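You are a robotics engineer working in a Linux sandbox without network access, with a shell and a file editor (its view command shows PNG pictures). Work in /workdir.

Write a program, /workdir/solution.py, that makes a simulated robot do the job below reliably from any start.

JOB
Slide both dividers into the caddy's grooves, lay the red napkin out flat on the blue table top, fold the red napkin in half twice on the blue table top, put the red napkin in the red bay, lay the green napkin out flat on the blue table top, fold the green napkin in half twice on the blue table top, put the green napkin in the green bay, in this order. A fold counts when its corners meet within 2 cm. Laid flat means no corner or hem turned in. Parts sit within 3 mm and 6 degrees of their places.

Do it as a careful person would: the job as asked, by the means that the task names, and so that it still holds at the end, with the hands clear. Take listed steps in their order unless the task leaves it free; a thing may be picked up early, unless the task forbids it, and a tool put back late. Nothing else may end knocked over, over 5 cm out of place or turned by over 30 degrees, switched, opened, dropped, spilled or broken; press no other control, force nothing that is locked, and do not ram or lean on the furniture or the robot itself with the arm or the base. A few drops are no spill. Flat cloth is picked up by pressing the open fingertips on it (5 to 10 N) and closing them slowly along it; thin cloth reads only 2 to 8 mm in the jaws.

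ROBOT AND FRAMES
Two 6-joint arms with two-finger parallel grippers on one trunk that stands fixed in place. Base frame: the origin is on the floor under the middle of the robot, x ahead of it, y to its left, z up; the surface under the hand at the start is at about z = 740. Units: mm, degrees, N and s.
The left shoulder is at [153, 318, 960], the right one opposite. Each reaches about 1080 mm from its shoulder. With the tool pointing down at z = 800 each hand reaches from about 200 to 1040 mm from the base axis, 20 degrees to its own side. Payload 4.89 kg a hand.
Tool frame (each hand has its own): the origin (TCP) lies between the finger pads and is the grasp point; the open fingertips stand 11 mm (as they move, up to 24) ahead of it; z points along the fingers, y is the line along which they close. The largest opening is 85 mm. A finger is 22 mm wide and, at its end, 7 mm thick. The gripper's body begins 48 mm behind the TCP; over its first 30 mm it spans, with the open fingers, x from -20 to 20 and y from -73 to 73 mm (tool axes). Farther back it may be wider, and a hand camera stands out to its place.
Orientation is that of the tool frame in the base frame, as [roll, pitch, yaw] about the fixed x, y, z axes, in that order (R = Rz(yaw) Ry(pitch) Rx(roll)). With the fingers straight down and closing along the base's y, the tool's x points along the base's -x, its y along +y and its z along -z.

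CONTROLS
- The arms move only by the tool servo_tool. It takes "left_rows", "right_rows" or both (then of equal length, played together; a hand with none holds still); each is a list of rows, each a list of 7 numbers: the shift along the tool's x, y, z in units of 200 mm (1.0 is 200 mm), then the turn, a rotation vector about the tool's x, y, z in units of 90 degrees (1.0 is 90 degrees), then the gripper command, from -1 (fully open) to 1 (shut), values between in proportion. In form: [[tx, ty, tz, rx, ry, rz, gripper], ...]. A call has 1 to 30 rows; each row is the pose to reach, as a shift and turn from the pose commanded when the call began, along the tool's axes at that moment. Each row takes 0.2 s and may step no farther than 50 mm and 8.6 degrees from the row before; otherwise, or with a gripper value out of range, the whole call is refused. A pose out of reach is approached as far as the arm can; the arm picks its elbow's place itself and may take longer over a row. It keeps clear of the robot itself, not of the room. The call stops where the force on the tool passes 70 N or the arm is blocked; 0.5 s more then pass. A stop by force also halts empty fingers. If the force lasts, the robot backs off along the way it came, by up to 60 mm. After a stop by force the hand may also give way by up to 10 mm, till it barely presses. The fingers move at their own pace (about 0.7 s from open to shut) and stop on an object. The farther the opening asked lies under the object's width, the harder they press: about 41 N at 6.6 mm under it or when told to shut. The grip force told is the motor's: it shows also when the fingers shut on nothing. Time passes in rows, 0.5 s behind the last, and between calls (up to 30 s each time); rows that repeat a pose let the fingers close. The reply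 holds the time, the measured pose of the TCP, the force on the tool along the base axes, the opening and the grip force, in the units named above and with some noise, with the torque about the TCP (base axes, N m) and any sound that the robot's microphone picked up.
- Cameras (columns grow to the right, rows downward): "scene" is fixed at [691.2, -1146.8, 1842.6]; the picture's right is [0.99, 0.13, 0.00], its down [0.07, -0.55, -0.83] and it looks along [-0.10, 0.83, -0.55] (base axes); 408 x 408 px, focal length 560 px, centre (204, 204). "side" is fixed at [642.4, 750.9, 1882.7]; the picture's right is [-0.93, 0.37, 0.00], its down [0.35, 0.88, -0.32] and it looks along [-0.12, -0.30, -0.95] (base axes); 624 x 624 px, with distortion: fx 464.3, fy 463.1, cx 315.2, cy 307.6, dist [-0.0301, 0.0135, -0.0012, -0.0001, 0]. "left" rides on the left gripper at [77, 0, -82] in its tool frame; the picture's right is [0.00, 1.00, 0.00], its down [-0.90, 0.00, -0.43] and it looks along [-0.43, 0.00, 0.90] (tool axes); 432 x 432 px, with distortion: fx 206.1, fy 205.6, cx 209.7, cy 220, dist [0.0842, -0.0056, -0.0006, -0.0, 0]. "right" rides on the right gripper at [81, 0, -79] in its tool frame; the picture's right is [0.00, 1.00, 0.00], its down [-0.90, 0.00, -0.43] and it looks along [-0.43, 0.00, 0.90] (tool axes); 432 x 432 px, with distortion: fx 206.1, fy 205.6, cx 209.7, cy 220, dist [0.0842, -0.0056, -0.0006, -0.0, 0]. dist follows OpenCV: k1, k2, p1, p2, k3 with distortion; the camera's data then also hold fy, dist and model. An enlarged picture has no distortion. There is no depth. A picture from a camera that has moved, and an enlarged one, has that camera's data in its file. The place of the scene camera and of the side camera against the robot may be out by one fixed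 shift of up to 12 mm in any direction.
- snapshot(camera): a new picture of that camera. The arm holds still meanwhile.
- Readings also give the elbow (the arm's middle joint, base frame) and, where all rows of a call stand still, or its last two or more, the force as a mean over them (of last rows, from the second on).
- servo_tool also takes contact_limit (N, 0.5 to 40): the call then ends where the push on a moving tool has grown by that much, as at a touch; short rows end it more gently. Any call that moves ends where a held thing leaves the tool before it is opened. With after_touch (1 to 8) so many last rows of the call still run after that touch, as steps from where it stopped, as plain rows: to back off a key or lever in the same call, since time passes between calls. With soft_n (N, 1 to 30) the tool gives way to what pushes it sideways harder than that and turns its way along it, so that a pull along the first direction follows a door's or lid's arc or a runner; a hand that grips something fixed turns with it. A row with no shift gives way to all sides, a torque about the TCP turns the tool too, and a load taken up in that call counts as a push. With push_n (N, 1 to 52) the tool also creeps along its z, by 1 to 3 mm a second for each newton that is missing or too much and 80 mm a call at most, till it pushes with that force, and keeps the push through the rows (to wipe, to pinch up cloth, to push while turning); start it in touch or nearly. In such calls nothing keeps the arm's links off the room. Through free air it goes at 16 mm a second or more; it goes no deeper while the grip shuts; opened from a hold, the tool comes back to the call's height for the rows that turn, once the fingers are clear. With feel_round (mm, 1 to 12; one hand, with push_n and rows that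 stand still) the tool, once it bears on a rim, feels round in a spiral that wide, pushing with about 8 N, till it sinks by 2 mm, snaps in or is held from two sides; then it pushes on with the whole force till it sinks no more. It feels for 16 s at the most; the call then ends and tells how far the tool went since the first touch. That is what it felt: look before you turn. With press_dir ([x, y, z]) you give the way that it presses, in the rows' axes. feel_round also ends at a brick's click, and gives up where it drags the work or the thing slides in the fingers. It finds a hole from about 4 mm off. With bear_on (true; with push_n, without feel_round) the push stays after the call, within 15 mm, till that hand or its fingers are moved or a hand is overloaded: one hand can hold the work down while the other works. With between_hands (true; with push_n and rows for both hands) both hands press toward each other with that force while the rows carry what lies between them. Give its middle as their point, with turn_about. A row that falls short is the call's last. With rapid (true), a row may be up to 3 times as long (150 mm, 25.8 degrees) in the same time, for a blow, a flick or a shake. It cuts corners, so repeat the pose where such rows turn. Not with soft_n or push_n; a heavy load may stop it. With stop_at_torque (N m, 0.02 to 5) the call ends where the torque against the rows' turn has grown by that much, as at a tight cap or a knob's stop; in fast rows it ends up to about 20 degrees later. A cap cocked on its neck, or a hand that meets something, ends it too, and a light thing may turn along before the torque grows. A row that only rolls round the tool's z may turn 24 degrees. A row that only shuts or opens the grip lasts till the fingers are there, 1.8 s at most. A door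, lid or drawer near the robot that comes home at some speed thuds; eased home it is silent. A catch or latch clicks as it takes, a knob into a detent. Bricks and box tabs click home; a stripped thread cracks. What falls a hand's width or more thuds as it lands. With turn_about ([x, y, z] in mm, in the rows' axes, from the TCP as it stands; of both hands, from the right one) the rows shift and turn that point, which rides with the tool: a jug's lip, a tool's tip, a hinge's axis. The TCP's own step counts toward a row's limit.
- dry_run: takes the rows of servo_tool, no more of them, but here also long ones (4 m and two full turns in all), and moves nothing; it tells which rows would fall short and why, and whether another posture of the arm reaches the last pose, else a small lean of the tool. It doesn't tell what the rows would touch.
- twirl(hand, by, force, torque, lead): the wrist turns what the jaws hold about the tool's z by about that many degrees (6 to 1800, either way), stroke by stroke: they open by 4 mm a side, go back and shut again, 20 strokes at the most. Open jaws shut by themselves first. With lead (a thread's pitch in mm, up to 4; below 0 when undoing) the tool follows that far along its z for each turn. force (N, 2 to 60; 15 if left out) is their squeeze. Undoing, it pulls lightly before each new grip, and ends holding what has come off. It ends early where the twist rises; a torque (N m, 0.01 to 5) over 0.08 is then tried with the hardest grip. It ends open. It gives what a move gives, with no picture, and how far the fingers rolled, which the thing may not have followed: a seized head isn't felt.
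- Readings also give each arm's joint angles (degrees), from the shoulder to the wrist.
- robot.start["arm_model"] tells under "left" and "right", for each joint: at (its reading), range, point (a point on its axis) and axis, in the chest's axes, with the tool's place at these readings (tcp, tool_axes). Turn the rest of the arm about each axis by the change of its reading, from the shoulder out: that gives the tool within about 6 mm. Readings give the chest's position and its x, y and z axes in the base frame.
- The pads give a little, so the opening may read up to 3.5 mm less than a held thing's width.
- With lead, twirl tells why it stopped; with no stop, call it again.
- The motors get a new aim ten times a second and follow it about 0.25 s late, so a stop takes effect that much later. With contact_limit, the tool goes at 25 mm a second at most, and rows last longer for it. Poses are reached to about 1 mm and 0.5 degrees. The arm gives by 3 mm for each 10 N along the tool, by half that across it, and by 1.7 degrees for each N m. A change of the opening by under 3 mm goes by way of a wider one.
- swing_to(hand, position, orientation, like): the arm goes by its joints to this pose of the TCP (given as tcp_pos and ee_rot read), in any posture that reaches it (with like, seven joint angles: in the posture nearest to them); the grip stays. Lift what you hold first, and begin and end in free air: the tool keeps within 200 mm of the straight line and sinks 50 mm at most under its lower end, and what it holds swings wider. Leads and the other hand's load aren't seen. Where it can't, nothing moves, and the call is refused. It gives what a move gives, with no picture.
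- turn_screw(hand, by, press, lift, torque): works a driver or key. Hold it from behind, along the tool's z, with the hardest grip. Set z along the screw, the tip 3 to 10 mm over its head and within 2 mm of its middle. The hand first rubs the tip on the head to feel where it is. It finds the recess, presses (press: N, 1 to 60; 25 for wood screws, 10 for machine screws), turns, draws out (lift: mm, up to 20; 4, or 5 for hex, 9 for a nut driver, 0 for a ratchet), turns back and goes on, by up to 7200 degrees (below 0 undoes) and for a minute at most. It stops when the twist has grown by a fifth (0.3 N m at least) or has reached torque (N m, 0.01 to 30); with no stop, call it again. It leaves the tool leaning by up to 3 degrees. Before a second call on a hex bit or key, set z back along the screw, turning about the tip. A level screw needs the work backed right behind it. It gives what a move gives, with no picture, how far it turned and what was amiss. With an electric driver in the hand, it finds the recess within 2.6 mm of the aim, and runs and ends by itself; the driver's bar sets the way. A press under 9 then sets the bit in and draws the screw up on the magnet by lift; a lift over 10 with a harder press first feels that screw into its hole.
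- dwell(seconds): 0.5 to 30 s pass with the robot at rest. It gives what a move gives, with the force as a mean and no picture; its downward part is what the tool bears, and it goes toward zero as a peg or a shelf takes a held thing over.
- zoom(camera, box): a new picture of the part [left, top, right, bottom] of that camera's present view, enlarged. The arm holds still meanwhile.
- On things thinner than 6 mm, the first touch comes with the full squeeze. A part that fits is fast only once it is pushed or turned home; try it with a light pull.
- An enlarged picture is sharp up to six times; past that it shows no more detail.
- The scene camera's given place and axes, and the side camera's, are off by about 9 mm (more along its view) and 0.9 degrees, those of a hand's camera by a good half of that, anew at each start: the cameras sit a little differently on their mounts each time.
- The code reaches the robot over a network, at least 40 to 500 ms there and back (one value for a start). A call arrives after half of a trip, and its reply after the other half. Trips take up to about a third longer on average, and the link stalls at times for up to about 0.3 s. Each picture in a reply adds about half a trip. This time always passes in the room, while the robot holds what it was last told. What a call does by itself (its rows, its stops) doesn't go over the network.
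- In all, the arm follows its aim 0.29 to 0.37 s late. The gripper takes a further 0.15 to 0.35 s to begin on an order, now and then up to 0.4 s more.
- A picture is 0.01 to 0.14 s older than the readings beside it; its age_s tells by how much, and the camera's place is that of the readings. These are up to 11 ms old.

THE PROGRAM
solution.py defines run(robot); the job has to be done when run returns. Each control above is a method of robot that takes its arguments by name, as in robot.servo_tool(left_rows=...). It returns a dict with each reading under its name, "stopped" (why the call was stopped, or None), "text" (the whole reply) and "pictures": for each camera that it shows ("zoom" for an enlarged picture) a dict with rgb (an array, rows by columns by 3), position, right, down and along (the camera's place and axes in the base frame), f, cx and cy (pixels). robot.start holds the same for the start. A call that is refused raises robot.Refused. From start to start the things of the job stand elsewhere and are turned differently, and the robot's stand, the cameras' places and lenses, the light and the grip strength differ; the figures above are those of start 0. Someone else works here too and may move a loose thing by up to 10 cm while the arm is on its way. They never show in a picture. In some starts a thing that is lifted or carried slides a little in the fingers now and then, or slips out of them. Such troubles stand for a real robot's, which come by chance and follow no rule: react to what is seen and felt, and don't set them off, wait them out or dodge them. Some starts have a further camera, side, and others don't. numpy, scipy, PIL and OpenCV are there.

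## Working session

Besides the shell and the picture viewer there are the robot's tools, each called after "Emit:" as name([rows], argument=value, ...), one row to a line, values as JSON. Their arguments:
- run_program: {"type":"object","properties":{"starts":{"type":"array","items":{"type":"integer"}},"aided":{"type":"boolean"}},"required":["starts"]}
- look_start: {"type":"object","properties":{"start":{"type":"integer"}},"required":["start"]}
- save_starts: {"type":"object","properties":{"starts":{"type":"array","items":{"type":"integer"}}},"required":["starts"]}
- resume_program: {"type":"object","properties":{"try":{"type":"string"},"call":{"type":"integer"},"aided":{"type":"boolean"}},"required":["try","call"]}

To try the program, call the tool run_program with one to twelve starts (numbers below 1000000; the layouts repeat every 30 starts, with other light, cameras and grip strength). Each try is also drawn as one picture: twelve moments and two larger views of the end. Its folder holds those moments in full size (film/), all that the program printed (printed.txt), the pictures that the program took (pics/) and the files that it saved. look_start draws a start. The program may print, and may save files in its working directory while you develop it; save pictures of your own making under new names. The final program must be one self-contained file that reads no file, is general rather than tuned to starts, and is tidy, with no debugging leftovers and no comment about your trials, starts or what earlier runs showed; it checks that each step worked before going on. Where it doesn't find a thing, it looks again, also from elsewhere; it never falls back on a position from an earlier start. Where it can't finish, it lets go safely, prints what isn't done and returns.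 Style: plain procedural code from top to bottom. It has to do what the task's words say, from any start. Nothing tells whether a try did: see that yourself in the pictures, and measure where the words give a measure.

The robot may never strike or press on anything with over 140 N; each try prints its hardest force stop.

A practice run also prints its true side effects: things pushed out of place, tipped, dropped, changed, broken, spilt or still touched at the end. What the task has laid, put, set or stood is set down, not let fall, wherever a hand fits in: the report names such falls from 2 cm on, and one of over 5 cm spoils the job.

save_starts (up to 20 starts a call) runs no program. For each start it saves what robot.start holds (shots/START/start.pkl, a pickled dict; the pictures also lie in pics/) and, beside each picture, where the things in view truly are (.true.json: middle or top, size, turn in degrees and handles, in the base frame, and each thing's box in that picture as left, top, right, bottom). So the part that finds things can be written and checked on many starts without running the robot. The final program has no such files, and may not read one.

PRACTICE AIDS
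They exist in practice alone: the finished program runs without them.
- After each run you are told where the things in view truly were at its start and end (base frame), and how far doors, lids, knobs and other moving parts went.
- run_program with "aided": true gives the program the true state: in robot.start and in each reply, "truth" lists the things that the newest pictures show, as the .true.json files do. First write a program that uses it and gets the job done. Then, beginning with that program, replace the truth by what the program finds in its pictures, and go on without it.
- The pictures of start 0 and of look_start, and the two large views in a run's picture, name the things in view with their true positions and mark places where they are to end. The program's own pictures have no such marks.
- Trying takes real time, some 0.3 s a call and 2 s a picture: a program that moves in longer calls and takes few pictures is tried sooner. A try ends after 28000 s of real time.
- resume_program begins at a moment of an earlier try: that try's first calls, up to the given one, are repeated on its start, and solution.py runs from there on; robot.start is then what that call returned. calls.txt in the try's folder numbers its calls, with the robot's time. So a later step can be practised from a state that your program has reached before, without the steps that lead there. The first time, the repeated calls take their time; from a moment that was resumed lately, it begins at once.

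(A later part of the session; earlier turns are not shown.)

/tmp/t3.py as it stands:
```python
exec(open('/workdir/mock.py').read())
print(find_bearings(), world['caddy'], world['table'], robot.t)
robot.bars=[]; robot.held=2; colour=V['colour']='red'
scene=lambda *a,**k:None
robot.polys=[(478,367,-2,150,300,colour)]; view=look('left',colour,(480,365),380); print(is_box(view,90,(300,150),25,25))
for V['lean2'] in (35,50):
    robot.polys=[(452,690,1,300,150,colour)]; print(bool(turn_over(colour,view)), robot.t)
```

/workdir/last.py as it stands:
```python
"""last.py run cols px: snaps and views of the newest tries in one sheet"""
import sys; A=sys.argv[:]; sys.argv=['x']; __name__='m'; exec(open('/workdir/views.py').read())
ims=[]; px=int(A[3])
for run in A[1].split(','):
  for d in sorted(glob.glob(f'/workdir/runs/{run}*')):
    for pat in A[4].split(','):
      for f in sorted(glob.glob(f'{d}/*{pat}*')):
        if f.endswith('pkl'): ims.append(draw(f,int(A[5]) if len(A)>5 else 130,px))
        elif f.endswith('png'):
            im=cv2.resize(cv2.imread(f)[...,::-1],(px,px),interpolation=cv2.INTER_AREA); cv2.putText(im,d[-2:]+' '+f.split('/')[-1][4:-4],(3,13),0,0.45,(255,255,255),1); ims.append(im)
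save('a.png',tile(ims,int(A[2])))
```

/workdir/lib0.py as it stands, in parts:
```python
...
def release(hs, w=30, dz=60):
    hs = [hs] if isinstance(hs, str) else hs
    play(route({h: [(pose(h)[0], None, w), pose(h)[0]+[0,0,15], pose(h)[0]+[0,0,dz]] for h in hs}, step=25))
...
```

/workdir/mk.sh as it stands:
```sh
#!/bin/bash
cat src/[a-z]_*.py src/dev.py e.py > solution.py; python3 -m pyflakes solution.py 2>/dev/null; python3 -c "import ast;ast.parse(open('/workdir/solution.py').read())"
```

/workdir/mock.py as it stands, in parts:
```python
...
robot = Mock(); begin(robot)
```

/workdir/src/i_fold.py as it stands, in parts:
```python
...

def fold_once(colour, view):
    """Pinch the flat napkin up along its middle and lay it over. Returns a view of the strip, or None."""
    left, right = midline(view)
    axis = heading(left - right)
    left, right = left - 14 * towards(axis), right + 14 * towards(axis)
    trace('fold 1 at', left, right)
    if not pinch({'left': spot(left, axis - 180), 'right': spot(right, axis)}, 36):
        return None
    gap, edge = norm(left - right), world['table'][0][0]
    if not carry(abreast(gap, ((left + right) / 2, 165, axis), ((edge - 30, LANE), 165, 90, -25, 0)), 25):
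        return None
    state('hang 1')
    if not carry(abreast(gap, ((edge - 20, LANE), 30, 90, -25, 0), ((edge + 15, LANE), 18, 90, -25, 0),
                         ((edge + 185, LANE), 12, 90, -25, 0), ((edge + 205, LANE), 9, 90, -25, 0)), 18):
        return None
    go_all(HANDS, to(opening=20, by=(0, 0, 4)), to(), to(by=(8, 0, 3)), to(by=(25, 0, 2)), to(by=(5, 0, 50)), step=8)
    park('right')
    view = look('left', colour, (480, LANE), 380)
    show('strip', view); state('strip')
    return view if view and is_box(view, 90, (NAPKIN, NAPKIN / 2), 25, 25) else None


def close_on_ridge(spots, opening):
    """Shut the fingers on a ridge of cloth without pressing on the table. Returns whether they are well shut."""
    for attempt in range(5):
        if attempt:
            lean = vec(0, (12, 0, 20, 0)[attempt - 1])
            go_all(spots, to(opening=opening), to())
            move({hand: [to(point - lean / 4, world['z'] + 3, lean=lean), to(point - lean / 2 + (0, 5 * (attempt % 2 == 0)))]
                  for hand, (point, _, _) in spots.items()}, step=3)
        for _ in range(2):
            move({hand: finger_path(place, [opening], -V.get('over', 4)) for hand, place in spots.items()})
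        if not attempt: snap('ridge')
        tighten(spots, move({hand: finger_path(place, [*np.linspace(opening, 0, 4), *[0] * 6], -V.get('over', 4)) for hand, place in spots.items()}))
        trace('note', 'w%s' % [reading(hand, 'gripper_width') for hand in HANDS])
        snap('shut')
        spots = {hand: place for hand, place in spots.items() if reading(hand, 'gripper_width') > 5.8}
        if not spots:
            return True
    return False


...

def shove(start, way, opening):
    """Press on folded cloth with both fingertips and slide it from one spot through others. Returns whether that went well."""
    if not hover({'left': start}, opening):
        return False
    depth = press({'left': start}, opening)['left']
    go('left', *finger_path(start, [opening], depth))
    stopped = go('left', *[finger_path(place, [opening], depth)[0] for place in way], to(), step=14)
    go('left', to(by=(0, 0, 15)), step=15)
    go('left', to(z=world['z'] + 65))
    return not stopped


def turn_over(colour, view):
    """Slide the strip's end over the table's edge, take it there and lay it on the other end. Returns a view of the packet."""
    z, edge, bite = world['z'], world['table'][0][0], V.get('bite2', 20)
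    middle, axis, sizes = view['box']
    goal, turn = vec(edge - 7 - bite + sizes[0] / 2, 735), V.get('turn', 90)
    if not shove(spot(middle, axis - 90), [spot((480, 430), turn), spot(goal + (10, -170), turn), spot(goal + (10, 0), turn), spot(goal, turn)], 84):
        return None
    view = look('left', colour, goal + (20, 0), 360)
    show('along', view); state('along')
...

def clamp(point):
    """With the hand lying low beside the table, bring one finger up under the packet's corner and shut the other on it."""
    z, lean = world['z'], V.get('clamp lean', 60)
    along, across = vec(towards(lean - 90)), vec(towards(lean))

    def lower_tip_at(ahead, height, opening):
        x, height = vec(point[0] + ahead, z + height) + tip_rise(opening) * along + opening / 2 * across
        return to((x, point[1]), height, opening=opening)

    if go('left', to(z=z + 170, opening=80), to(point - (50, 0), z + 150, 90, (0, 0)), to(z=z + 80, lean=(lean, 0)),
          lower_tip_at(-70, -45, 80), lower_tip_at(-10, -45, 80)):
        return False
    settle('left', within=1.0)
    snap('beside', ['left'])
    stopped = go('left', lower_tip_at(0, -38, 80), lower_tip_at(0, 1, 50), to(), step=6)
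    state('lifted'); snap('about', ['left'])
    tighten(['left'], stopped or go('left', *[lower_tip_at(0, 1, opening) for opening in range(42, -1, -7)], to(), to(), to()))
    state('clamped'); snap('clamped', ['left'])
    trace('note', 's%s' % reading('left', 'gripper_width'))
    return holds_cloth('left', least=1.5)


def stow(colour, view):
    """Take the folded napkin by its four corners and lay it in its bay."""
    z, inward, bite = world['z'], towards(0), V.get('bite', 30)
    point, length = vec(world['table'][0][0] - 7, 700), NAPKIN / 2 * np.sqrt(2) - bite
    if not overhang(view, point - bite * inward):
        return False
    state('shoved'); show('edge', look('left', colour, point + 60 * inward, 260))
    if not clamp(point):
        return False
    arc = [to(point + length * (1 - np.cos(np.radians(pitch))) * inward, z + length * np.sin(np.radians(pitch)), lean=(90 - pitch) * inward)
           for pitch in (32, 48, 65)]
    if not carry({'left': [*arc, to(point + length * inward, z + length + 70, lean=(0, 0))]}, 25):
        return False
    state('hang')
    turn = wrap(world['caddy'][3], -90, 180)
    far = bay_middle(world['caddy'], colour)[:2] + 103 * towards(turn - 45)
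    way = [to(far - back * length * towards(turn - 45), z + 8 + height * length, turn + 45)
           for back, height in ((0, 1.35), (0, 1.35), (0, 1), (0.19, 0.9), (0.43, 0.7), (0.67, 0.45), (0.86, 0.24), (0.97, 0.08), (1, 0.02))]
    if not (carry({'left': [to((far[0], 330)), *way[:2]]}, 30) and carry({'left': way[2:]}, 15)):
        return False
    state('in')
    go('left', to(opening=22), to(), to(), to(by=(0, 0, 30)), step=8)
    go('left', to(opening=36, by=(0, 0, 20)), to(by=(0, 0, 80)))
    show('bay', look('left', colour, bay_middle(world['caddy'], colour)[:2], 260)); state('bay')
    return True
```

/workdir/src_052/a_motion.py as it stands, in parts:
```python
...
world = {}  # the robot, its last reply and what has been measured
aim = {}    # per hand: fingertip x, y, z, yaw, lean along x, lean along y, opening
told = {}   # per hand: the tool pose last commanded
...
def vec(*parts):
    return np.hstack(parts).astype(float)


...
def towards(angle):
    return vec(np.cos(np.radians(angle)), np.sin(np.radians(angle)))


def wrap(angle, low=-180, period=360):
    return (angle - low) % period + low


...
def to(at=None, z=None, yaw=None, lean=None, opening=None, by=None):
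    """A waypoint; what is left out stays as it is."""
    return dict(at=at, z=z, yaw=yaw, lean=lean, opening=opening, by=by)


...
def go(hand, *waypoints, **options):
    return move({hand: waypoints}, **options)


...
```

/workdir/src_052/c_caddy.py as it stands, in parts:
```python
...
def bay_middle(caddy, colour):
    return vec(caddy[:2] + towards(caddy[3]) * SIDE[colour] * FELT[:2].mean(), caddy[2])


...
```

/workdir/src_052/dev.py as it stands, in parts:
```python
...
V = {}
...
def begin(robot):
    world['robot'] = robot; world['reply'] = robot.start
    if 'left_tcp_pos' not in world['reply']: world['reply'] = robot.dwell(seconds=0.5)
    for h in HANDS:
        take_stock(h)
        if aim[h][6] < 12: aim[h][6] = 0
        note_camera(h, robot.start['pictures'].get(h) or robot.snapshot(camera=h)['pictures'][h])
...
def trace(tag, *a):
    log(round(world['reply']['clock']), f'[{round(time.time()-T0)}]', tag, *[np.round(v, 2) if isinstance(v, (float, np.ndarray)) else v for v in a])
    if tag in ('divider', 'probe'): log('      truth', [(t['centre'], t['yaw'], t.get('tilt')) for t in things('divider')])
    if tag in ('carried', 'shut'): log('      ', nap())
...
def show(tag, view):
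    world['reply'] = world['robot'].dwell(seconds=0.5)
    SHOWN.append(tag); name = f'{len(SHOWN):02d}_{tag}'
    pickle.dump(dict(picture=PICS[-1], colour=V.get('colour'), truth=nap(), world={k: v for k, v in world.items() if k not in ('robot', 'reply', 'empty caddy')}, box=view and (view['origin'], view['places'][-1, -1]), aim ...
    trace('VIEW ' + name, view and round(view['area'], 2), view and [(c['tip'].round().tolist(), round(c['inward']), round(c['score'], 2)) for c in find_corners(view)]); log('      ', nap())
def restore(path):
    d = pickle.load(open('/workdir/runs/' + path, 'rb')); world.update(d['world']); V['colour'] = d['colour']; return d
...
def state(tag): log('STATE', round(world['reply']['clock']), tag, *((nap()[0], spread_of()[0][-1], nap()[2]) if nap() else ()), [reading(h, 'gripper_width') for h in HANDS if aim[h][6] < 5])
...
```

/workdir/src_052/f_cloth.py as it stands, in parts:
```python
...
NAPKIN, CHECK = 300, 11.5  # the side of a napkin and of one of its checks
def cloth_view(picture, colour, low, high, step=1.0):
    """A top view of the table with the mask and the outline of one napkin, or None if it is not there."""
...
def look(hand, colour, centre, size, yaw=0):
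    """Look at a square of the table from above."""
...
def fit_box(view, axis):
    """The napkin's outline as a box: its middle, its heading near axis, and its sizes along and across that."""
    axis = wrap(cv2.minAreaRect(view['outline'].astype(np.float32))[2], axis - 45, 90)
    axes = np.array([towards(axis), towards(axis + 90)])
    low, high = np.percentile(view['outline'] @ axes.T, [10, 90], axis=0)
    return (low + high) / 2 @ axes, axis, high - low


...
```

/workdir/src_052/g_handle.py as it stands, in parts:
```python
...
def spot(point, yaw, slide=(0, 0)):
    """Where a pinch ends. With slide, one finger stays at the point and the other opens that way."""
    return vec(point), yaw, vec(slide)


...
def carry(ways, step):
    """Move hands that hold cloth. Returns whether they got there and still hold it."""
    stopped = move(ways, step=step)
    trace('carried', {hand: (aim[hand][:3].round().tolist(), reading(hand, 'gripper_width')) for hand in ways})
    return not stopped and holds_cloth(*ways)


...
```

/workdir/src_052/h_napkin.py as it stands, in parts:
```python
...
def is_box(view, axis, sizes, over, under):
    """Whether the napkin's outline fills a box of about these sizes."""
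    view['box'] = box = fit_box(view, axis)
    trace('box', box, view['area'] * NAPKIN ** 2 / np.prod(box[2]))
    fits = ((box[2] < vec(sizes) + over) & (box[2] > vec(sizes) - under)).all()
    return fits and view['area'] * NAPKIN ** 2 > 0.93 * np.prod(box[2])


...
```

```bash
cd /workdir; grep -v '^     ' runs/054_start56/log.txt | cut -c1-220; python3 last.py 054 4 360 turn,packet 130
```

```text
309 [1] box (array([462.3, 364.6]), 90.44569253921509, array([308.2, 156.1])) 1.0
STATE 309 strip [[389, 214, 741], [388, 513, 741], [387, 517, 741], [388, 217, 742]] 303.0 747.0 []
316 [7] note d1
   STOP 327.2 stopped in row 1 (left hand): the held thing left the tool; the commanded pose is now the measured one | 
333 [37] VIEW 01_along 0.48 [([603.0, 811.0], -135, 0.87), ([596.0, 659.0], 136, 0.87), ([321.0, 816.0], -48, 0.84), ([321.0, 659.0], 45, 0.77)]
STATE 333 along [[595, 660, 741], [306, 664, 726], [304, 663, 724], [592, 659, 741]] 292.0 747.0 []
333 [37] turn [601.  731.5] [312.  736.1] -0.91 [279.8 155.2]
STATE 342 lifted [[595, 660, 741], [300, 666, 732], [297, 666, 731], [592, 659, 741]] 298.0 751.0 []
STATE 345 clamped [[595, 660, 741], [297, 665, 735], [292, 665, 737], [592, 659, 741]] 303.0 753.0 [3.0]
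345 [51] note s3.0
346 [56] carried {'left': ([328.0, 736.0, 785.0], 2.0)}
STATE 346 turn 0 [[595, 660, 741], [300, 687, 749], [297, 680, 765], [592, 659, 741]] 300.0 798.0 [2.0]
348 [60] carried {'left': ([366.0, 735.0, 825.0], 2.0)}
STATE 348 turn 1 [[595, 660, 741], [320, 697, 795], [323, 686, 814], [592, 659, 741]] 283.0 842.0 [2.0]
350 [65] carried {'left': ([433.0, 734.0, 850.0], 2.0)}
STATE 350 turn 2 [[595, 660, 741], [447, 666, 852], [443, 664, 864], [592, 659, 741]] 196.0 869.0 [2.0]
352 [74] carried {'left': ([500.0, 733.0, 835.0], 2.0)}
STATE 352 turn 3 [[595, 660, 741], [530, 679, 816], [534, 673, 833], [592, 659, 741]] 111.0 852.0 [2.0]
354 [80] carried {'left': ([554.0, 732.0, 795.0], 2.0)}
STATE 354 turn 4 [[595, 660, 741], [574, 675, 770], [585, 669, 785], [592, 659, 741]] 46.0 811.0 [2.0]
355 [84] carried {'left': ([581.0, 732.0, 762.0], 2.0)}
STATE 355 turn 5 [[595, 660, 741], [590, 667, 750], [602, 664, 762], [593, 659, 741]] 23.0 779.0 [2.0]
364 [94] VIEW 02_packet 0.28 [([607.0, 812.0], -134, 0.9), ([451.0, 814.0], -47, 0.85), ([451.0, 650.0], 45, 0.84)]
STATE 364 packet [[595, 660, 741], [593, 665, 744], [608, 667, 744], [593, 659, 741]] 17.0 761.0 []
364 [96] box (array([532.2, 733.6]), 0.3191957473754883, array([162. , 155.5])) 1.01
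```

View /workdir/v/a.png

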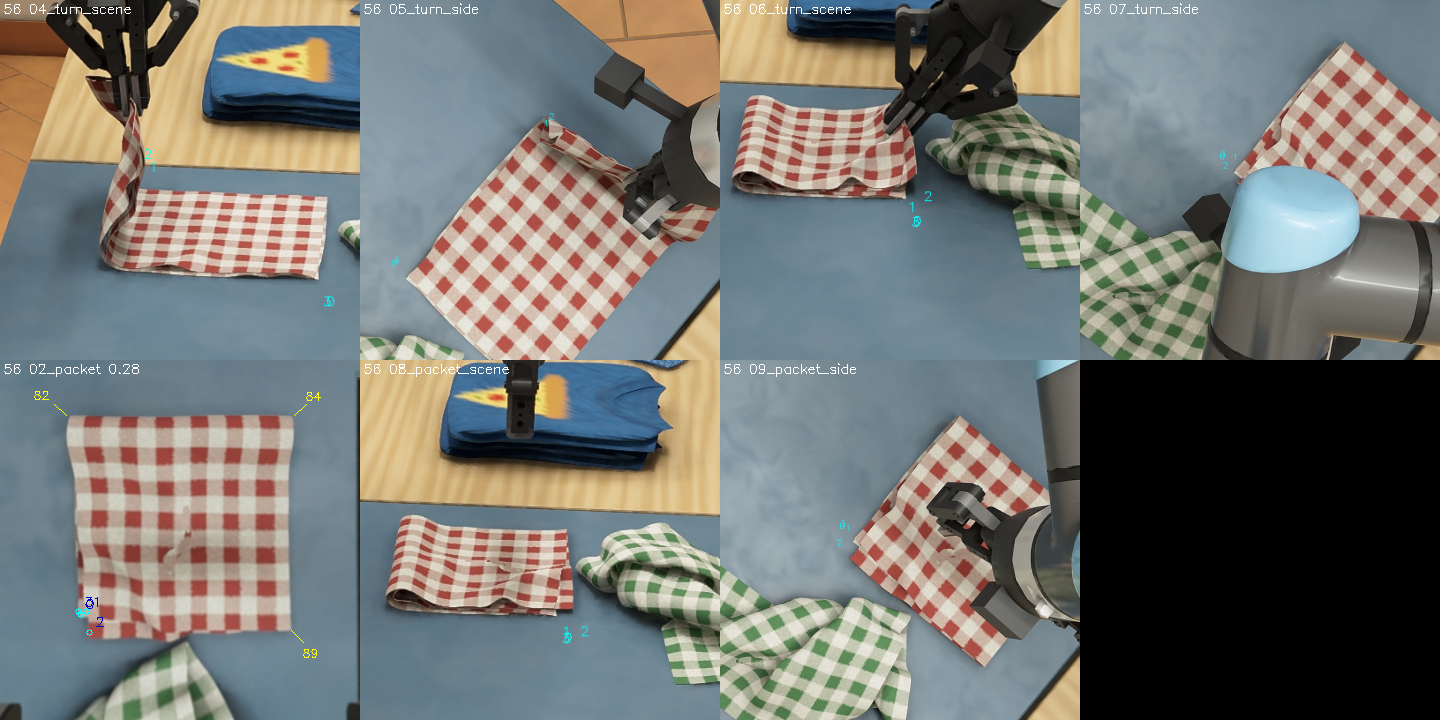

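```bash
cd /workdir; python3 - <<'E'
s=open('src/i_fold.py').read()
a=s.index('def close_on_ridge'); b=s.index('def shove')
s=s[:a]+s[b:]
a=s.index('def turn_over'); b=s.index('def clamp')
new='''def release(hand):
    """Open a leaning hand a little and draw it back along its fingers."""
    back = -told[hand][1][:, 2]
    go(hand, to(opening=16), to(), to(), to(by=30 * back), step=6)
    go(hand, to(by=40 * back), to(z=world['z'] + 130, lean=(0, 0)))


def turn_over(colour, view):
    """Slide the strip's end over the table's edge, take it there and lay it on the other end. Returns a view of the packet."""
    z, edge = world['z'], world['table'][0][0]
    middle, axis, sizes = view['box']
    goal = vec(edge - 7 - V.get('bite2', 20) + NAPKIN / 2 + 3, BENCH)
    way = [spot(place, 90) for place in ((480, 430), goal + (10, -170), goal + (10, 0), goal)]
    if not shove(spot(middle, axis - 90), way, 84):
        return None
    view = look('left', colour, goal + (20, 0), 360)
    show('along', view); state('along')
    middle, axis, sizes = fit_box(view, 0)
    ahead, aside = (view['outline'] - middle) @ towards(axis), (view['outline'] - middle) @ towards(axis + 90)
    far = middle + np.median(ahead[(ahead > 0) & (abs(aside + 50) < 15)]) * towards(axis)
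    reach = (far[0] - edge + 7) / np.cos(np.radians(axis))
    point = far - reach * towards(axis)
    trace('turn', far, point, axis, sizes)
    if not clamp(point):
        return None
    end, lean = far - (NAPKIN - reach + V.get('short2', 10)) * towards(axis) - (0, 3), V.get('lean2', 35)
    way = [to(point + part * (end - point), z + rise, 90 + 2 * axis * part, (slant, 0))
           for part, rise, slant in ((0.06, 45, 55), (0.2, 85, 35), (0.45, 110, 5), (0.75, 95, -20), (1, 62, -lean), (1 + V.get('over2', 0.06), 42, -lean), (1, V.get('drop', 22), -lean))]
    for k, waypoint in enumerate(way):
        if not carry({'left': [waypoint]}, 15):
            return None
        if k > 3: state('turn %d' % k)
    release('left')
    view = look('left', colour, far - 75 * towards(axis), 260)
    show('packet', view); state('packet'); scene('packet', ['scene'])
    return view if view and is_box(view, 0, (NAPKIN / 2, NAPKIN / 2), 50, 50) else None


'''
s=s[:a]+new+s[b:]
a=s.index('def stow')
s=s[:a]+'''def stow(colour, view):
    """Take the folded napkin by its four corners and lay it in its bay."""
    z, inward, bite = world['z'], towards(0), V.get('bite', 30)
    point, length = vec(world['table'][0][0] - 7, BENCH), NAPKIN / 2 * np.sqrt(2) - bite
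    middle, axis, sizes = view['box']
    start = middle + (sizes[0] / 2 - 64) * towards(axis) + (60 - sizes[1] / 2) * towards(axis + 90)
    corner = point - bite * inward
    way = [spot(start - (50, 0), axis + 135), spot(corner + (150, 0), 0), spot(corner + (85, 0), 0)]
    if not shove(spot(start, axis + 135), way, 64):
        return False
    state('shoved'); show('edge', look('left', colour, point + 60 * inward, 260))
    if not clamp(point):
        return False
    arc = [to(point + length * (1 - np.cos(np.radians(pitch))) * inward, z + length * np.sin(np.radians(pitch)), lean=(90 - pitch) * inward)
           for pitch in (32, 48, 65)]
    if not carry({'left': [*arc, to(point + length * inward, z + length + 70, lean=(0, 0))]}, 25):
        return False
    state('hang')
    turn = wrap(world['caddy'][3], -90, 180)
    far = bay_middle(world['caddy'], colour)[:2] + 103 * towards(turn - 45)
    lean, drop = V.get('bay lean', 30), V.get('bay drop', 20)
    way = [to(far - back * length * towards(turn - 45), z + 8 + max(height * length, drop), turn + 45, lean * back * towards(turn - 45))
           for back, height in ((0, 1.35), (0, 1.35), (0, 1), (0.19, 0.9), (0.43, 0.7), (0.67, 0.45), (0.86, 0.24), (0.96, 0))]
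    if not (carry({'left': [to((far[0], 330)), *way[:2]]}, 30) and carry({'left': way[2:]}, 15)):
        return False
    state('in'); scene('in', ['scene'])
    release('left')
    show('bay', look('left', colour, bay_middle(world['caddy'], colour)[:2], 260)); state('bay'); scene('bay', ['scene'])
    return True


'''
s=s.replace("def fold_once","BENCH = 735  # along this line the left hand can lie low beside the table's edge\n\n\ndef fold_once")
open('src/i_fold.py','w').write(s)
E
cat > e.py <<'E'
def run(robot):
    begin(robot); d=restore('050_start56/10_strip.pkl'); aim.update(d['aim']); view=cloth_view(d['picture'],'red',*d['box']); is_box(view,90,(300,150),25,25)
    state('strip')
    view = turn_over('red', view)
    stow('red', view)
E
./mk.sh; cat >> /tmp/t3.py <<'E'
for colour in ('red','green'):
    robot.polys=[(520,735,1,160,150,colour)]; view=look('left',colour,(520,735),260); print(is_box(view,0,(150,150),25,25)); print(stow(colour,view))
E
cd /tmp/m; python3 /tmp/t3.py
```

```text
True [589.   45.2 746.    0.1] [[331. -88.]
 [880. 848.]] 55.900000000000006
True
False 113.30000000000001
False 167.8
True
True
True
True
```

Emit:
resume_program(try="050_start56", call=167, aided=true)

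```text
start 56: the program ran to its end; ended at 423 s after 62 calls; force stops 0; side effects: none; picture: runs/055_start56/film.png
truly, at the start (base frame, mm): divider middle [558.0, 348.0, 766.0], turned -94.0 degrees; divider middle [668.0, 269.0, 766.0], turned -70.0 degrees; red napkin middle [475.0, 701.0, 759.0], its own corners [[462.0, 781.0, 741.0], [390.0, 681.0, 764.0], [434.0, 593.0, 741.0], [567.0, 773.0, 741.0]], 31% lying open; blue table top top [608.0, 380.0, 740.0], turned -90.0 degrees; red bay top [463.0, 45.0, 746.0], turned -90.0 degrees; green napkin middle [695.0, 690.0, 757.0], its own corners [[692.0, 796.0, 759.0], [682.0, 703.0, 741.0], [690.0, 562.0, 741.0], [730.0, 737.0, 741.0]], 25% lying open; green bay top [715.0, 45.0, 746.0], turned -90.0 degrees; table caddy middle [589.0, 45.0, 762.0], turned -90.0 degrees
truly, at the end (base frame, mm): divider middle [568.0, 45.0, 772.0], turned -90.0 degrees; divider middle [611.0, 45.0, 772.0], turned -90.0 degrees; red napkin middle [504.0, 50.0, 764.0], its own corners [[586.0, 152.0, 788.0], [421.0, 115.0, 748.0], [397.0, 112.0, 750.0], [508.0, 73.0, 751.0]], 30% lying open; blue table top top [608.0, 380.0, 740.0], turned -90.0 degrees; red bay top [463.0, 45.0, 746.0], turned -90.0 degrees; green napkin middle [695.0, 690.0, 757.0], its own corners [[692.0, 796.0, 759.0], [682.0, 703.0, 741.0], [690.0, 562.0, 741.0], [730.0, 737.0, 741.0]], 25% lying open; green bay top [715.0, 45.0, 746.0], turned -90.0 degrees; table caddy middle [589.0, 45.0, 762.0], turned -90.0 degrees
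```

```bash
cd /workdir; grep -v '^     ' runs/055_start56/log.txt | grep -v carried | cut -c1-200; python3 last.py 055 4 360 packet,edge,_in_,bay 130
```

```text
309 [1] box (array([462.3, 364.6]), 90.44569253921509, array([308.2, 156.1])) 1.0
STATE 309 strip [[389, 214, 741], [388, 513, 741], [387, 517, 741], [388, 217, 742]] 303.0 747.0 []
315 [7] note d-6
   STOP 326.5 stopped in row 1 (left hand): the held thing left the tool; the commanded pose is now the measured one | 
332 [36] VIEW 01_along 0.48 [([593.0, 657.0], 135, 0.88), ([601.0, 809.0], -137, 0.87), ([322.0, 819.0], -49, 0.85), ([322.0, 663.0], 42, 0.8)]
STATE 332 along [[592, 659, 741], [305, 668, 725], [303, 667, 722], [589, 658, 741]] 290.0 750.0 []
332 [36] turn [595.8 729.5] [312.  738.3] -1.78 [276.2 156. ]
STATE 341 lifted [[592, 659, 741], [299, 670, 730], [296, 669, 729], [589, 658, 741]] 296.0 751.0 []
STATE 344 clamped [[592, 659, 741], [296, 669, 733], [291, 668, 737], [589, 658, 741]] 301.0 752.0 [3.4]
344 [50] note s3.4
STATE 353 turn 4 [[593, 659, 741], [591, 673, 780], [605, 671, 787], [590, 658, 741]] 50.0 818.0 [1.9]
STATE 354 turn 5 [[593, 659, 741], [600, 669, 761], [612, 665, 770], [590, 658, 741]] 37.0 798.0 [1.9]
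STATE 355 turn 6 [[593, 659, 741], [596, 677, 749], [609, 669, 760], [590, 658, 741]] 29.0 782.0 [1.9]
364 [93] VIEW 02_packet 0.29 [([452.0, 650.0], 43, 0.9), ([619.0, 800.0], -138, 0.85), ([462.0, 816.0], -53, 0.73), ([632.0, 746.0], -129, 0.6)]
STATE 364 packet [[593, 659, 741], [599, 660, 743], [616, 668, 746], [590, 657, 741]] 29.0 763.0 []
364 [94] box (array([541.9, 731.3]), -2.2728805541992188, array([170.6, 157.5])) 0.96
376 [108] note d-3
STATE 385 shoved [[309, 749, 740], [304, 745, 744], [300, 727, 747], [311, 752, 741]] 28.0 758.0 []
388 [132] VIEW 03_edge 0.27 [([408.0, 861.0], -89, 0.86), ([403.0, 634.0], 91, 0.86)]
STATE 396 lifted [[309, 749, 740], [304, 745, 748], [300, 727, 750], [311, 752, 741]] 29.0 758.0 []
STATE 399 clamped [[309, 750, 740], [303, 747, 750], [299, 728, 751], [309, 752, 741]] 28.0 758.0 [2.4]
399 [144] note s2.4
STATE 403 hang [[392, 806, 741], [496, 744, 1002], [496, 725, 1007], [394, 808, 743]] 297.0 1007.0 [1.8]
STATE 415 in [[585, 152, 788], [415, 108, 777], [401, 97, 781], [508, 73, 751]] 192.0 809.0 [1.8]
423 [190] VIEW 04_bay None None
STATE 423 bay [[586, 152, 788], [421, 115, 748], [397, 112, 750], [508, 73, 751]] 197.0 808.0 []
```

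View /workdir/v/a.png

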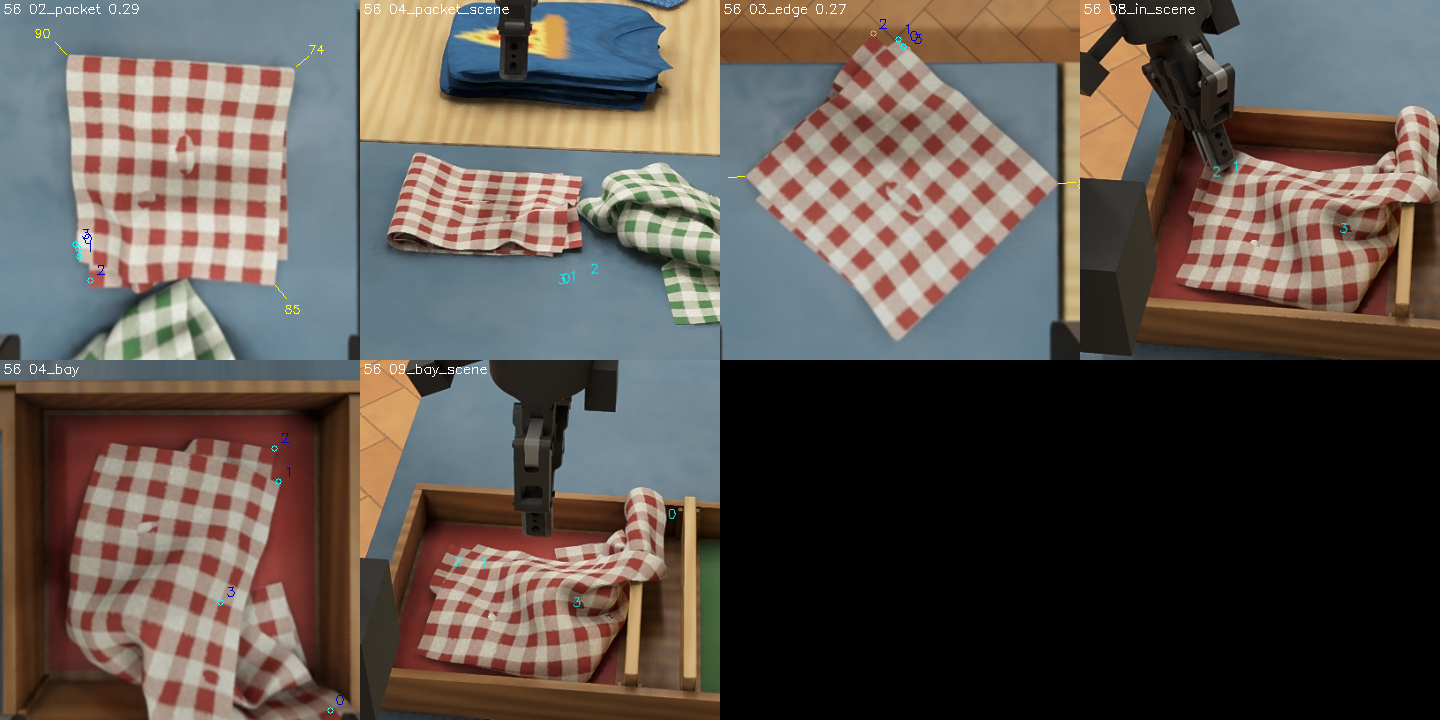

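```bash
cd /workdir; python3 - <<'E'
s=open('src/i_fold.py').read()
a=s.index('def turn_over'); b=s.index('def clamp')
new='''def turn_over(colour, view):
    """Slide the strip's end over the table's edge, take it there and lay it on the other end. Returns a view of the packet."""
    z, edge, inset = world['z'], world['table'][0][0], V.get('inset2', 30)
    middle, axis, sizes = view['box']
    goal = vec(edge - 7 - V.get('bite2', 20) + NAPKIN / 2 + 3, BENCH + inset - NAPKIN / 4)
    way = [spot(place, -90) for place in ((480, 430), goal + (10, -170), goal + (10, 0), goal)]
    if not shove(spot(middle, axis - 90), way, 84):
        return None
    view = look('left', colour, goal + (20, 0), 360)
    show('along', view); state('along')
    middle, axis, sizes = fit_box(view, 0)
    along, across = towards(axis), towards(axis + 90)
    ahead, aside = (view['outline'] - middle) @ along, (view['outline'] - middle) @ across
    corner = middle + np.median(ahead[(ahead > 0) & (abs(aside - 50) < 15)]) * along + np.median(aside[(aside > 0) & (abs(ahead - 110) < 20)]) * across - 3 * (along + across)
    reach = (corner[0] - edge + 7) / along[0]
    point = middle + np.median(aside[(aside > 0) & (abs(ahead + 110) < 20)]) * across - 3 * across + ((corner - middle) @ along - reach) * along - inset * across
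    trace('turn', corner, point, axis, sizes)
    if not clamp(point):
        return None
    end, lean = corner - (NAPKIN - reach + V.get('short2', 5)) * along - inset * across, V.get('lean2', 35)
    way = [to(point + part * (end - point), z + rise, 90 + 2 * axis * part, (slant, 0))
           for part, rise, slant in ((0.06, 45, 55), (0.2, 90, 35), (0.45, 122, 5), (0.72, 105, -20), (0.92, 58, -lean), (1, V.get('drop', 22), -lean))]
    for k, waypoint in enumerate(way):
        if not carry({'left': [waypoint]}, 15):
            return None
        if k > 1: state('turn %d' % k)
        if k in (2, 3, 5): scene('turn', ['scene'])
    release('left')
    view = look('left', colour, corner - 75 * (along + across), 260)
    show('packet', view); state('packet'); scene('packet', ['scene'])
    return dict(view, corner=corner) if view and is_box(view, 0, (NAPKIN / 2, NAPKIN / 2), 50, 50) else None


'''
s=s[:a]+new+s[b:]
a=s.index("    start = middle + (sizes[0]"); b=s.index("        return False\n    state('shoved')")
s=s[:a]+'''    start, corner = view['corner'] - 85 * towards(axis + 45), point - bite * inward
    way = [spot(start - (50, 0), axis + 45), spot(corner + (150, -20), 180), spot(corner + (125, 0), 180), spot(corner + (85, 0), 180)]
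    if not shove(spot(start, axis + 45), way, 64):
'''+s[b:]
open('src/i_fold.py','w').write(s)
E
sed -i "s/robot.polys=\[(452,690,1,300,150,colour)\]/robot.polys=[(452,690,1,300,150,colour)]/; s/print(stow(colour,view))/print(stow(colour,dict(view,corner=vec(595,765))))/" /tmp/t3.py; sed -i "s/^    stow('red', view)/    if V.get('stow'): stow('red', view)/" e.py; ./mk.sh; cd /tmp/m; python3 /tmp/t3.py; grep ' turn \[' /tmp/log.txt
```

```text
True [589.   45.2 746.    0.1] [[331. -88.]
 [880. 848.]] 55.900000000000006
True
False 111.5
False 164.20000000000005
True
True
True
True
79 [3] turn [598.6 764.9] [324.5 730.3] 0.86 [268.8 151. ]
132 [4] turn [598.6 764.9] [324.5 730.3] 0.86 [268.8 151. ]
```

Emit:
resume_program(try="050_start56", call=167, aided=true)

```text
start 56: the program ran to its end; ended at 366 s after 36 calls; force stops 0; side effects: none; picture: runs/056_start56/film.png
truly, at the start (base frame, mm): divider middle [558.0, 348.0, 766.0], turned -94.0 degrees; divider middle [668.0, 269.0, 766.0], turned -70.0 degrees; red napkin middle [475.0, 701.0, 759.0], its own corners [[462.0, 781.0, 741.0], [390.0, 681.0, 764.0], [434.0, 593.0, 741.0], [567.0, 773.0, 741.0]], 31% lying open; blue table top top [608.0, 380.0, 740.0], turned -90.0 degrees; red bay top [463.0, 45.0, 746.0], turned -90.0 degrees; green napkin middle [695.0, 690.0, 757.0], its own corners [[692.0, 796.0, 759.0], [682.0, 703.0, 741.0], [690.0, 562.0, 741.0], [730.0, 737.0, 741.0]], 25% lying open; green bay top [715.0, 45.0, 746.0], turned -90.0 degrees; table caddy middle [589.0, 45.0, 762.0], turned -90.0 degrees
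truly, at the end (base frame, mm): divider middle [568.0, 45.0, 772.0], turned -90.0 degrees; divider middle [611.0, 45.0, 772.0], turned -90.0 degrees; red napkin middle [522.0, 696.0, 745.0], its own corners [[598.0, 761.0, 747.0], [594.0, 760.0, 741.0], [598.0, 760.0, 741.0], [600.0, 759.0, 745.0]], 26% lying open; blue table top top [608.0, 380.0, 740.0], turned -90.0 degrees; red bay top [463.0, 45.0, 746.0], turned -90.0 degrees; green napkin middle [695.0, 690.0, 757.0], its own corners [[692.0, 796.0, 759.0], [682.0, 703.0, 741.0], [690.0, 562.0, 741.0], [730.0, 737.0, 741.0]], 25% lying open; green bay top [715.0, 45.0, 746.0], turned -90.0 degrees; folded blue t-shirt middle [599.0, 1036.0, 771.0], turned -89.0 degrees; folded blue t-shirt middle [591.0, 1039.0, 750.0], turned -91.0 degrees
```

```bash
cd /workdir; grep -v '^     ' runs/056_start56/log.txt | grep -v carried | cut -c1-200; python3 last.py 056 3 400 along,turn,packet 160
```

```text
309 [1] box (array([462.3, 364.6]), 90.44569253921509, array([308.2, 156.1])) 1.0
STATE 309 strip [[389, 214, 741], [388, 513, 741], [387, 517, 741], [388, 217, 742]] 303.0 747.0 []
316 [7] note d0
   STOP 326.6 stopped in row 1 (left hand): the held thing left the tool; the commanded pose is now the measured one | 
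332 [38] VIEW 01_along 0.48 [([600.0, 762.0], -135, 0.88), ([322.0, 763.0], -43, 0.88), ([600.0, 609.0], 134, 0.86), ([322.0, 608.0], 47, 0.79)]
STATE 332 along [[301, 760, 727], [593, 760, 741], [597, 761, 741], [302, 762, 734]] 296.0 748.0 []
332 [38] turn [598.1 760.1] [312. 732.] 0.07 [279.  155.5]
STATE 341 lifted [[295, 759, 744], [593, 760, 741], [597, 761, 741], [299, 761, 743]] 302.0 751.0 []
STATE 344 clamped [[293, 759, 746], [593, 760, 741], [597, 761, 741], [296, 761, 746]] 304.0 750.0 [2.6]
344 [54] note s2.6
STATE 349 turn 2 [[425, 758, 879], [593, 760, 741], [597, 761, 741], [429, 761, 875]] 221.0 880.0 [1.9]
STATE 352 turn 3 [[506, 759, 863], [593, 760, 741], [597, 761, 741], [508, 762, 857]] 152.0 863.0 [1.9]
STATE 354 turn 4 [[564, 757, 816], [593, 760, 741], [597, 761, 741], [565, 760, 809]] 82.0 816.0 [1.9]
STATE 355 turn 5 [[584, 757, 782], [594, 760, 741], [597, 761, 741], [586, 760, 774]] 43.0 783.0 [1.9]
365 [93] VIEW 02_packet 0.27 [([452.0, 607.0], 53, 0.85), ([599.0, 609.0], 134, 0.85), ([603.0, 763.0], -137, 0.84), ([446.0, 770.0], -45, 0.84)]
STATE 365 packet [[598, 761, 747], [594, 760, 741], [598, 760, 741], [600, 759, 745]] 7.0 774.0 []
365 [93] box (array([524. , 688.7]), 0.0, array([156.3, 158.5])) 1.0
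```

View /workdir/v/a.png

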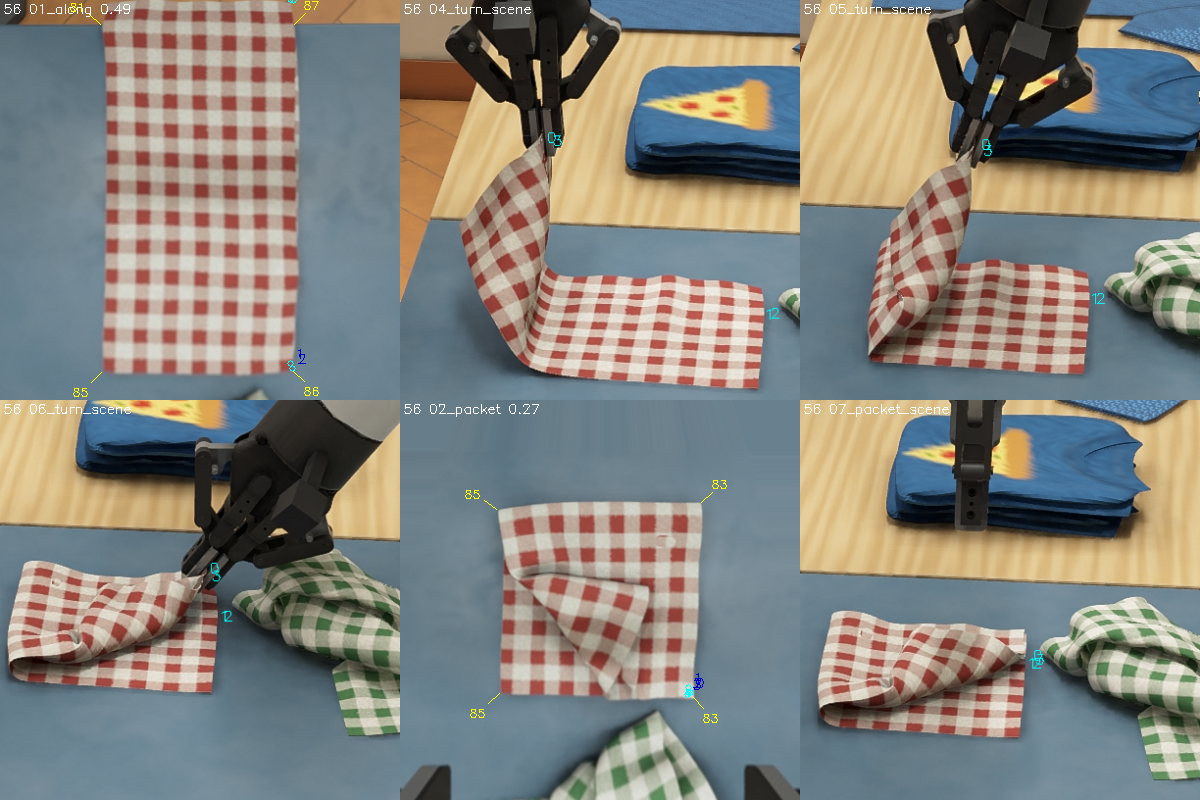

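```bash
cd /workdir; sed -i "s/    state('strip')/    state('strip'); V['inset2']=56; V['stow']=1/" e.py; sed -i "s/^    if V.get('stow'): stow/    if view and V.get('stow'): stow/" e.py; ./mk.sh
```

```text
(no output)
```

Emit:
resume_program(try="050_start56", call=167, aided=true)

```text
start 56: the program ran to its end; ended at 429 s after 68 calls; force stops 0; side effects: none; picture: runs/057_start56/film.png
truly, at the start (base frame, mm): divider middle [558.0, 348.0, 766.0], turned -94.0 degrees; divider middle [668.0, 269.0, 766.0], turned -70.0 degrees; red napkin middle [475.0, 701.0, 759.0], its own corners [[462.0, 781.0, 741.0], [390.0, 681.0, 764.0], [434.0, 593.0, 741.0], [567.0, 773.0, 741.0]], 31% lying open; blue table top top [608.0, 380.0, 740.0], turned -90.0 degrees; red bay top [463.0, 45.0, 746.0], turned -90.0 degrees; green napkin middle [695.0, 690.0, 757.0], its own corners [[692.0, 796.0, 759.0], [682.0, 703.0, 741.0], [690.0, 562.0, 741.0], [730.0, 737.0, 741.0]], 25% lying open; green bay top [715.0, 45.0, 746.0], turned -90.0 degrees; table caddy middle [589.0, 45.0, 762.0], turned -90.0 degrees
truly, at the end (base frame, mm): divider middle [568.0, 45.0, 772.0], turned -90.0 degrees; divider middle [611.0, 45.0, 772.0], turned -90.0 degrees; red napkin middle [453.0, 52.0, 749.0], its own corners [[388.0, 126.0, 751.0], [382.0, 124.0, 747.0], [383.0, 124.0, 747.0], [386.0, 128.0, 750.0]], 26% lying open; blue table top top [608.0, 380.0, 740.0], turned -90.0 degrees; red bay top [463.0, 45.0, 746.0], turned -90.0 degrees; green napkin middle [695.0, 690.0, 757.0], its own corners [[692.0, 796.0, 759.0], [682.0, 703.0, 741.0], [690.0, 562.0, 741.0], [730.0, 737.0, 741.0]], 25% lying open; green bay top [715.0,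 45.0, 746.0], turned -90.0 degrees; table caddy middle [589.0, 45.0, 762.0], turned -90.0 degrees
```

```bash
cd /workdir; grep -v '^     ' runs/057_start56/log.txt | grep -v carried | cut -c1-200; python3 last.py 057 3 400 turn,packet,edge,_in_,bay 130
```

```text
309 [1] box (array([462.3, 364.6]), 90.44569253921509, array([308.2, 156.1])) 1.0
STATE 309 strip [[389, 214, 741], [388, 513, 741], [387, 517, 741], [388, 217, 742]] 303.0 747.0 []
316 [9] note d-3
   STOP 327.0 stopped in row 1 (left hand): the held thing left the tool; the commanded pose is now the measured one | 
333 [41] VIEW 01_along 0.48 [([599.0, 789.0], -133, 0.87), ([600.0, 636.0], 134, 0.86), ([322.0, 789.0], -43, 0.84), ([322.0, 634.0], 48, 0.76)]
STATE 333 along [[301, 787, 726], [593, 788, 741], [597, 788, 741], [301, 789, 733]] 296.0 747.0 []
333 [41] turn [598. 787.] [312.1 732. ] 0.07 [278.9 155.8]
STATE 343 lifted [[294, 785, 738], [593, 788, 741], [597, 788, 741], [298, 787, 738]] 303.0 752.0 []
STATE 346 clamped [[292, 785, 740], [593, 788, 741], [597, 788, 741], [296, 788, 742]] 305.0 753.0 [2.9]
346 [58] note s2.9
STATE 350 turn 2 [[409, 781, 878], [593, 788, 741], [597, 788, 741], [418, 787, 875]] 233.0 881.0 [1.9]
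STATE 352 turn 3 [[508, 785, 864], [593, 788, 741], [597, 788, 741], [530, 782, 849]] 152.0 865.0 [1.9]
STATE 354 turn 4 [[572, 786, 813], [593, 788, 741], [597, 788, 741], [587, 780, 792]] 76.0 816.0 [1.9]
STATE 356 turn 5 [[592, 785, 779], [593, 788, 741], [597, 788, 741], [598, 785, 765]] 38.0 781.0 [1.9]
365 [100] VIEW 02_packet 0.28 [([454.0, 632.0], 49, 0.88), ([452.0, 799.0], -46, 0.87), ([607.0, 787.0], -137, 0.84), ([611.0, 649.0], 148, 0.65)]
STATE 365 packet [[604, 785, 744], [593, 788, 741], [597, 789, 741], [603, 786, 744]] 12.0 760.0 []
365 [100] box (array([530.7, 715. ]), 0.0, array([157.3, 158. ])) 1.0
372 [110] note d-5
STATE 381 shoved [[283, 741, 731], [294, 734, 720], [289, 736, 723], [285, 740, 727]] 17.0 759.0 []
388 [134] VIEW 03_edge 0.26 [([383.0, 622.0], 87, 0.88), ([388.0, 847.0], -91, 0.87)]
STATE 401 lifted [[284, 742, 760], [290, 733, 754], [287, 736, 757], [284, 741, 759]] 12.0 760.0 []
STATE 404 clamped [[282, 741, 761], [288, 734, 755], [285, 736, 757], [282, 740, 760]] 11.0 761.0 [4.6]
404 [152] note s4.6
STATE 409 hang [[495, 741, 1027], [493, 734, 1021], [493, 735, 1025], [494, 739, 1028]] 9.0 1028.0 [3.2]
STATE 421 in [[404, 109, 799], [402, 104, 792], [401, 106, 796], [403, 109, 799]] 9.0 799.0 [3.2]
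429 [225] VIEW 04_bay None None
STATE 429 bay [[388, 126, 751], [382, 124, 747], [383, 124, 747], [386, 128, 750]] 7.0 765.0 []
```

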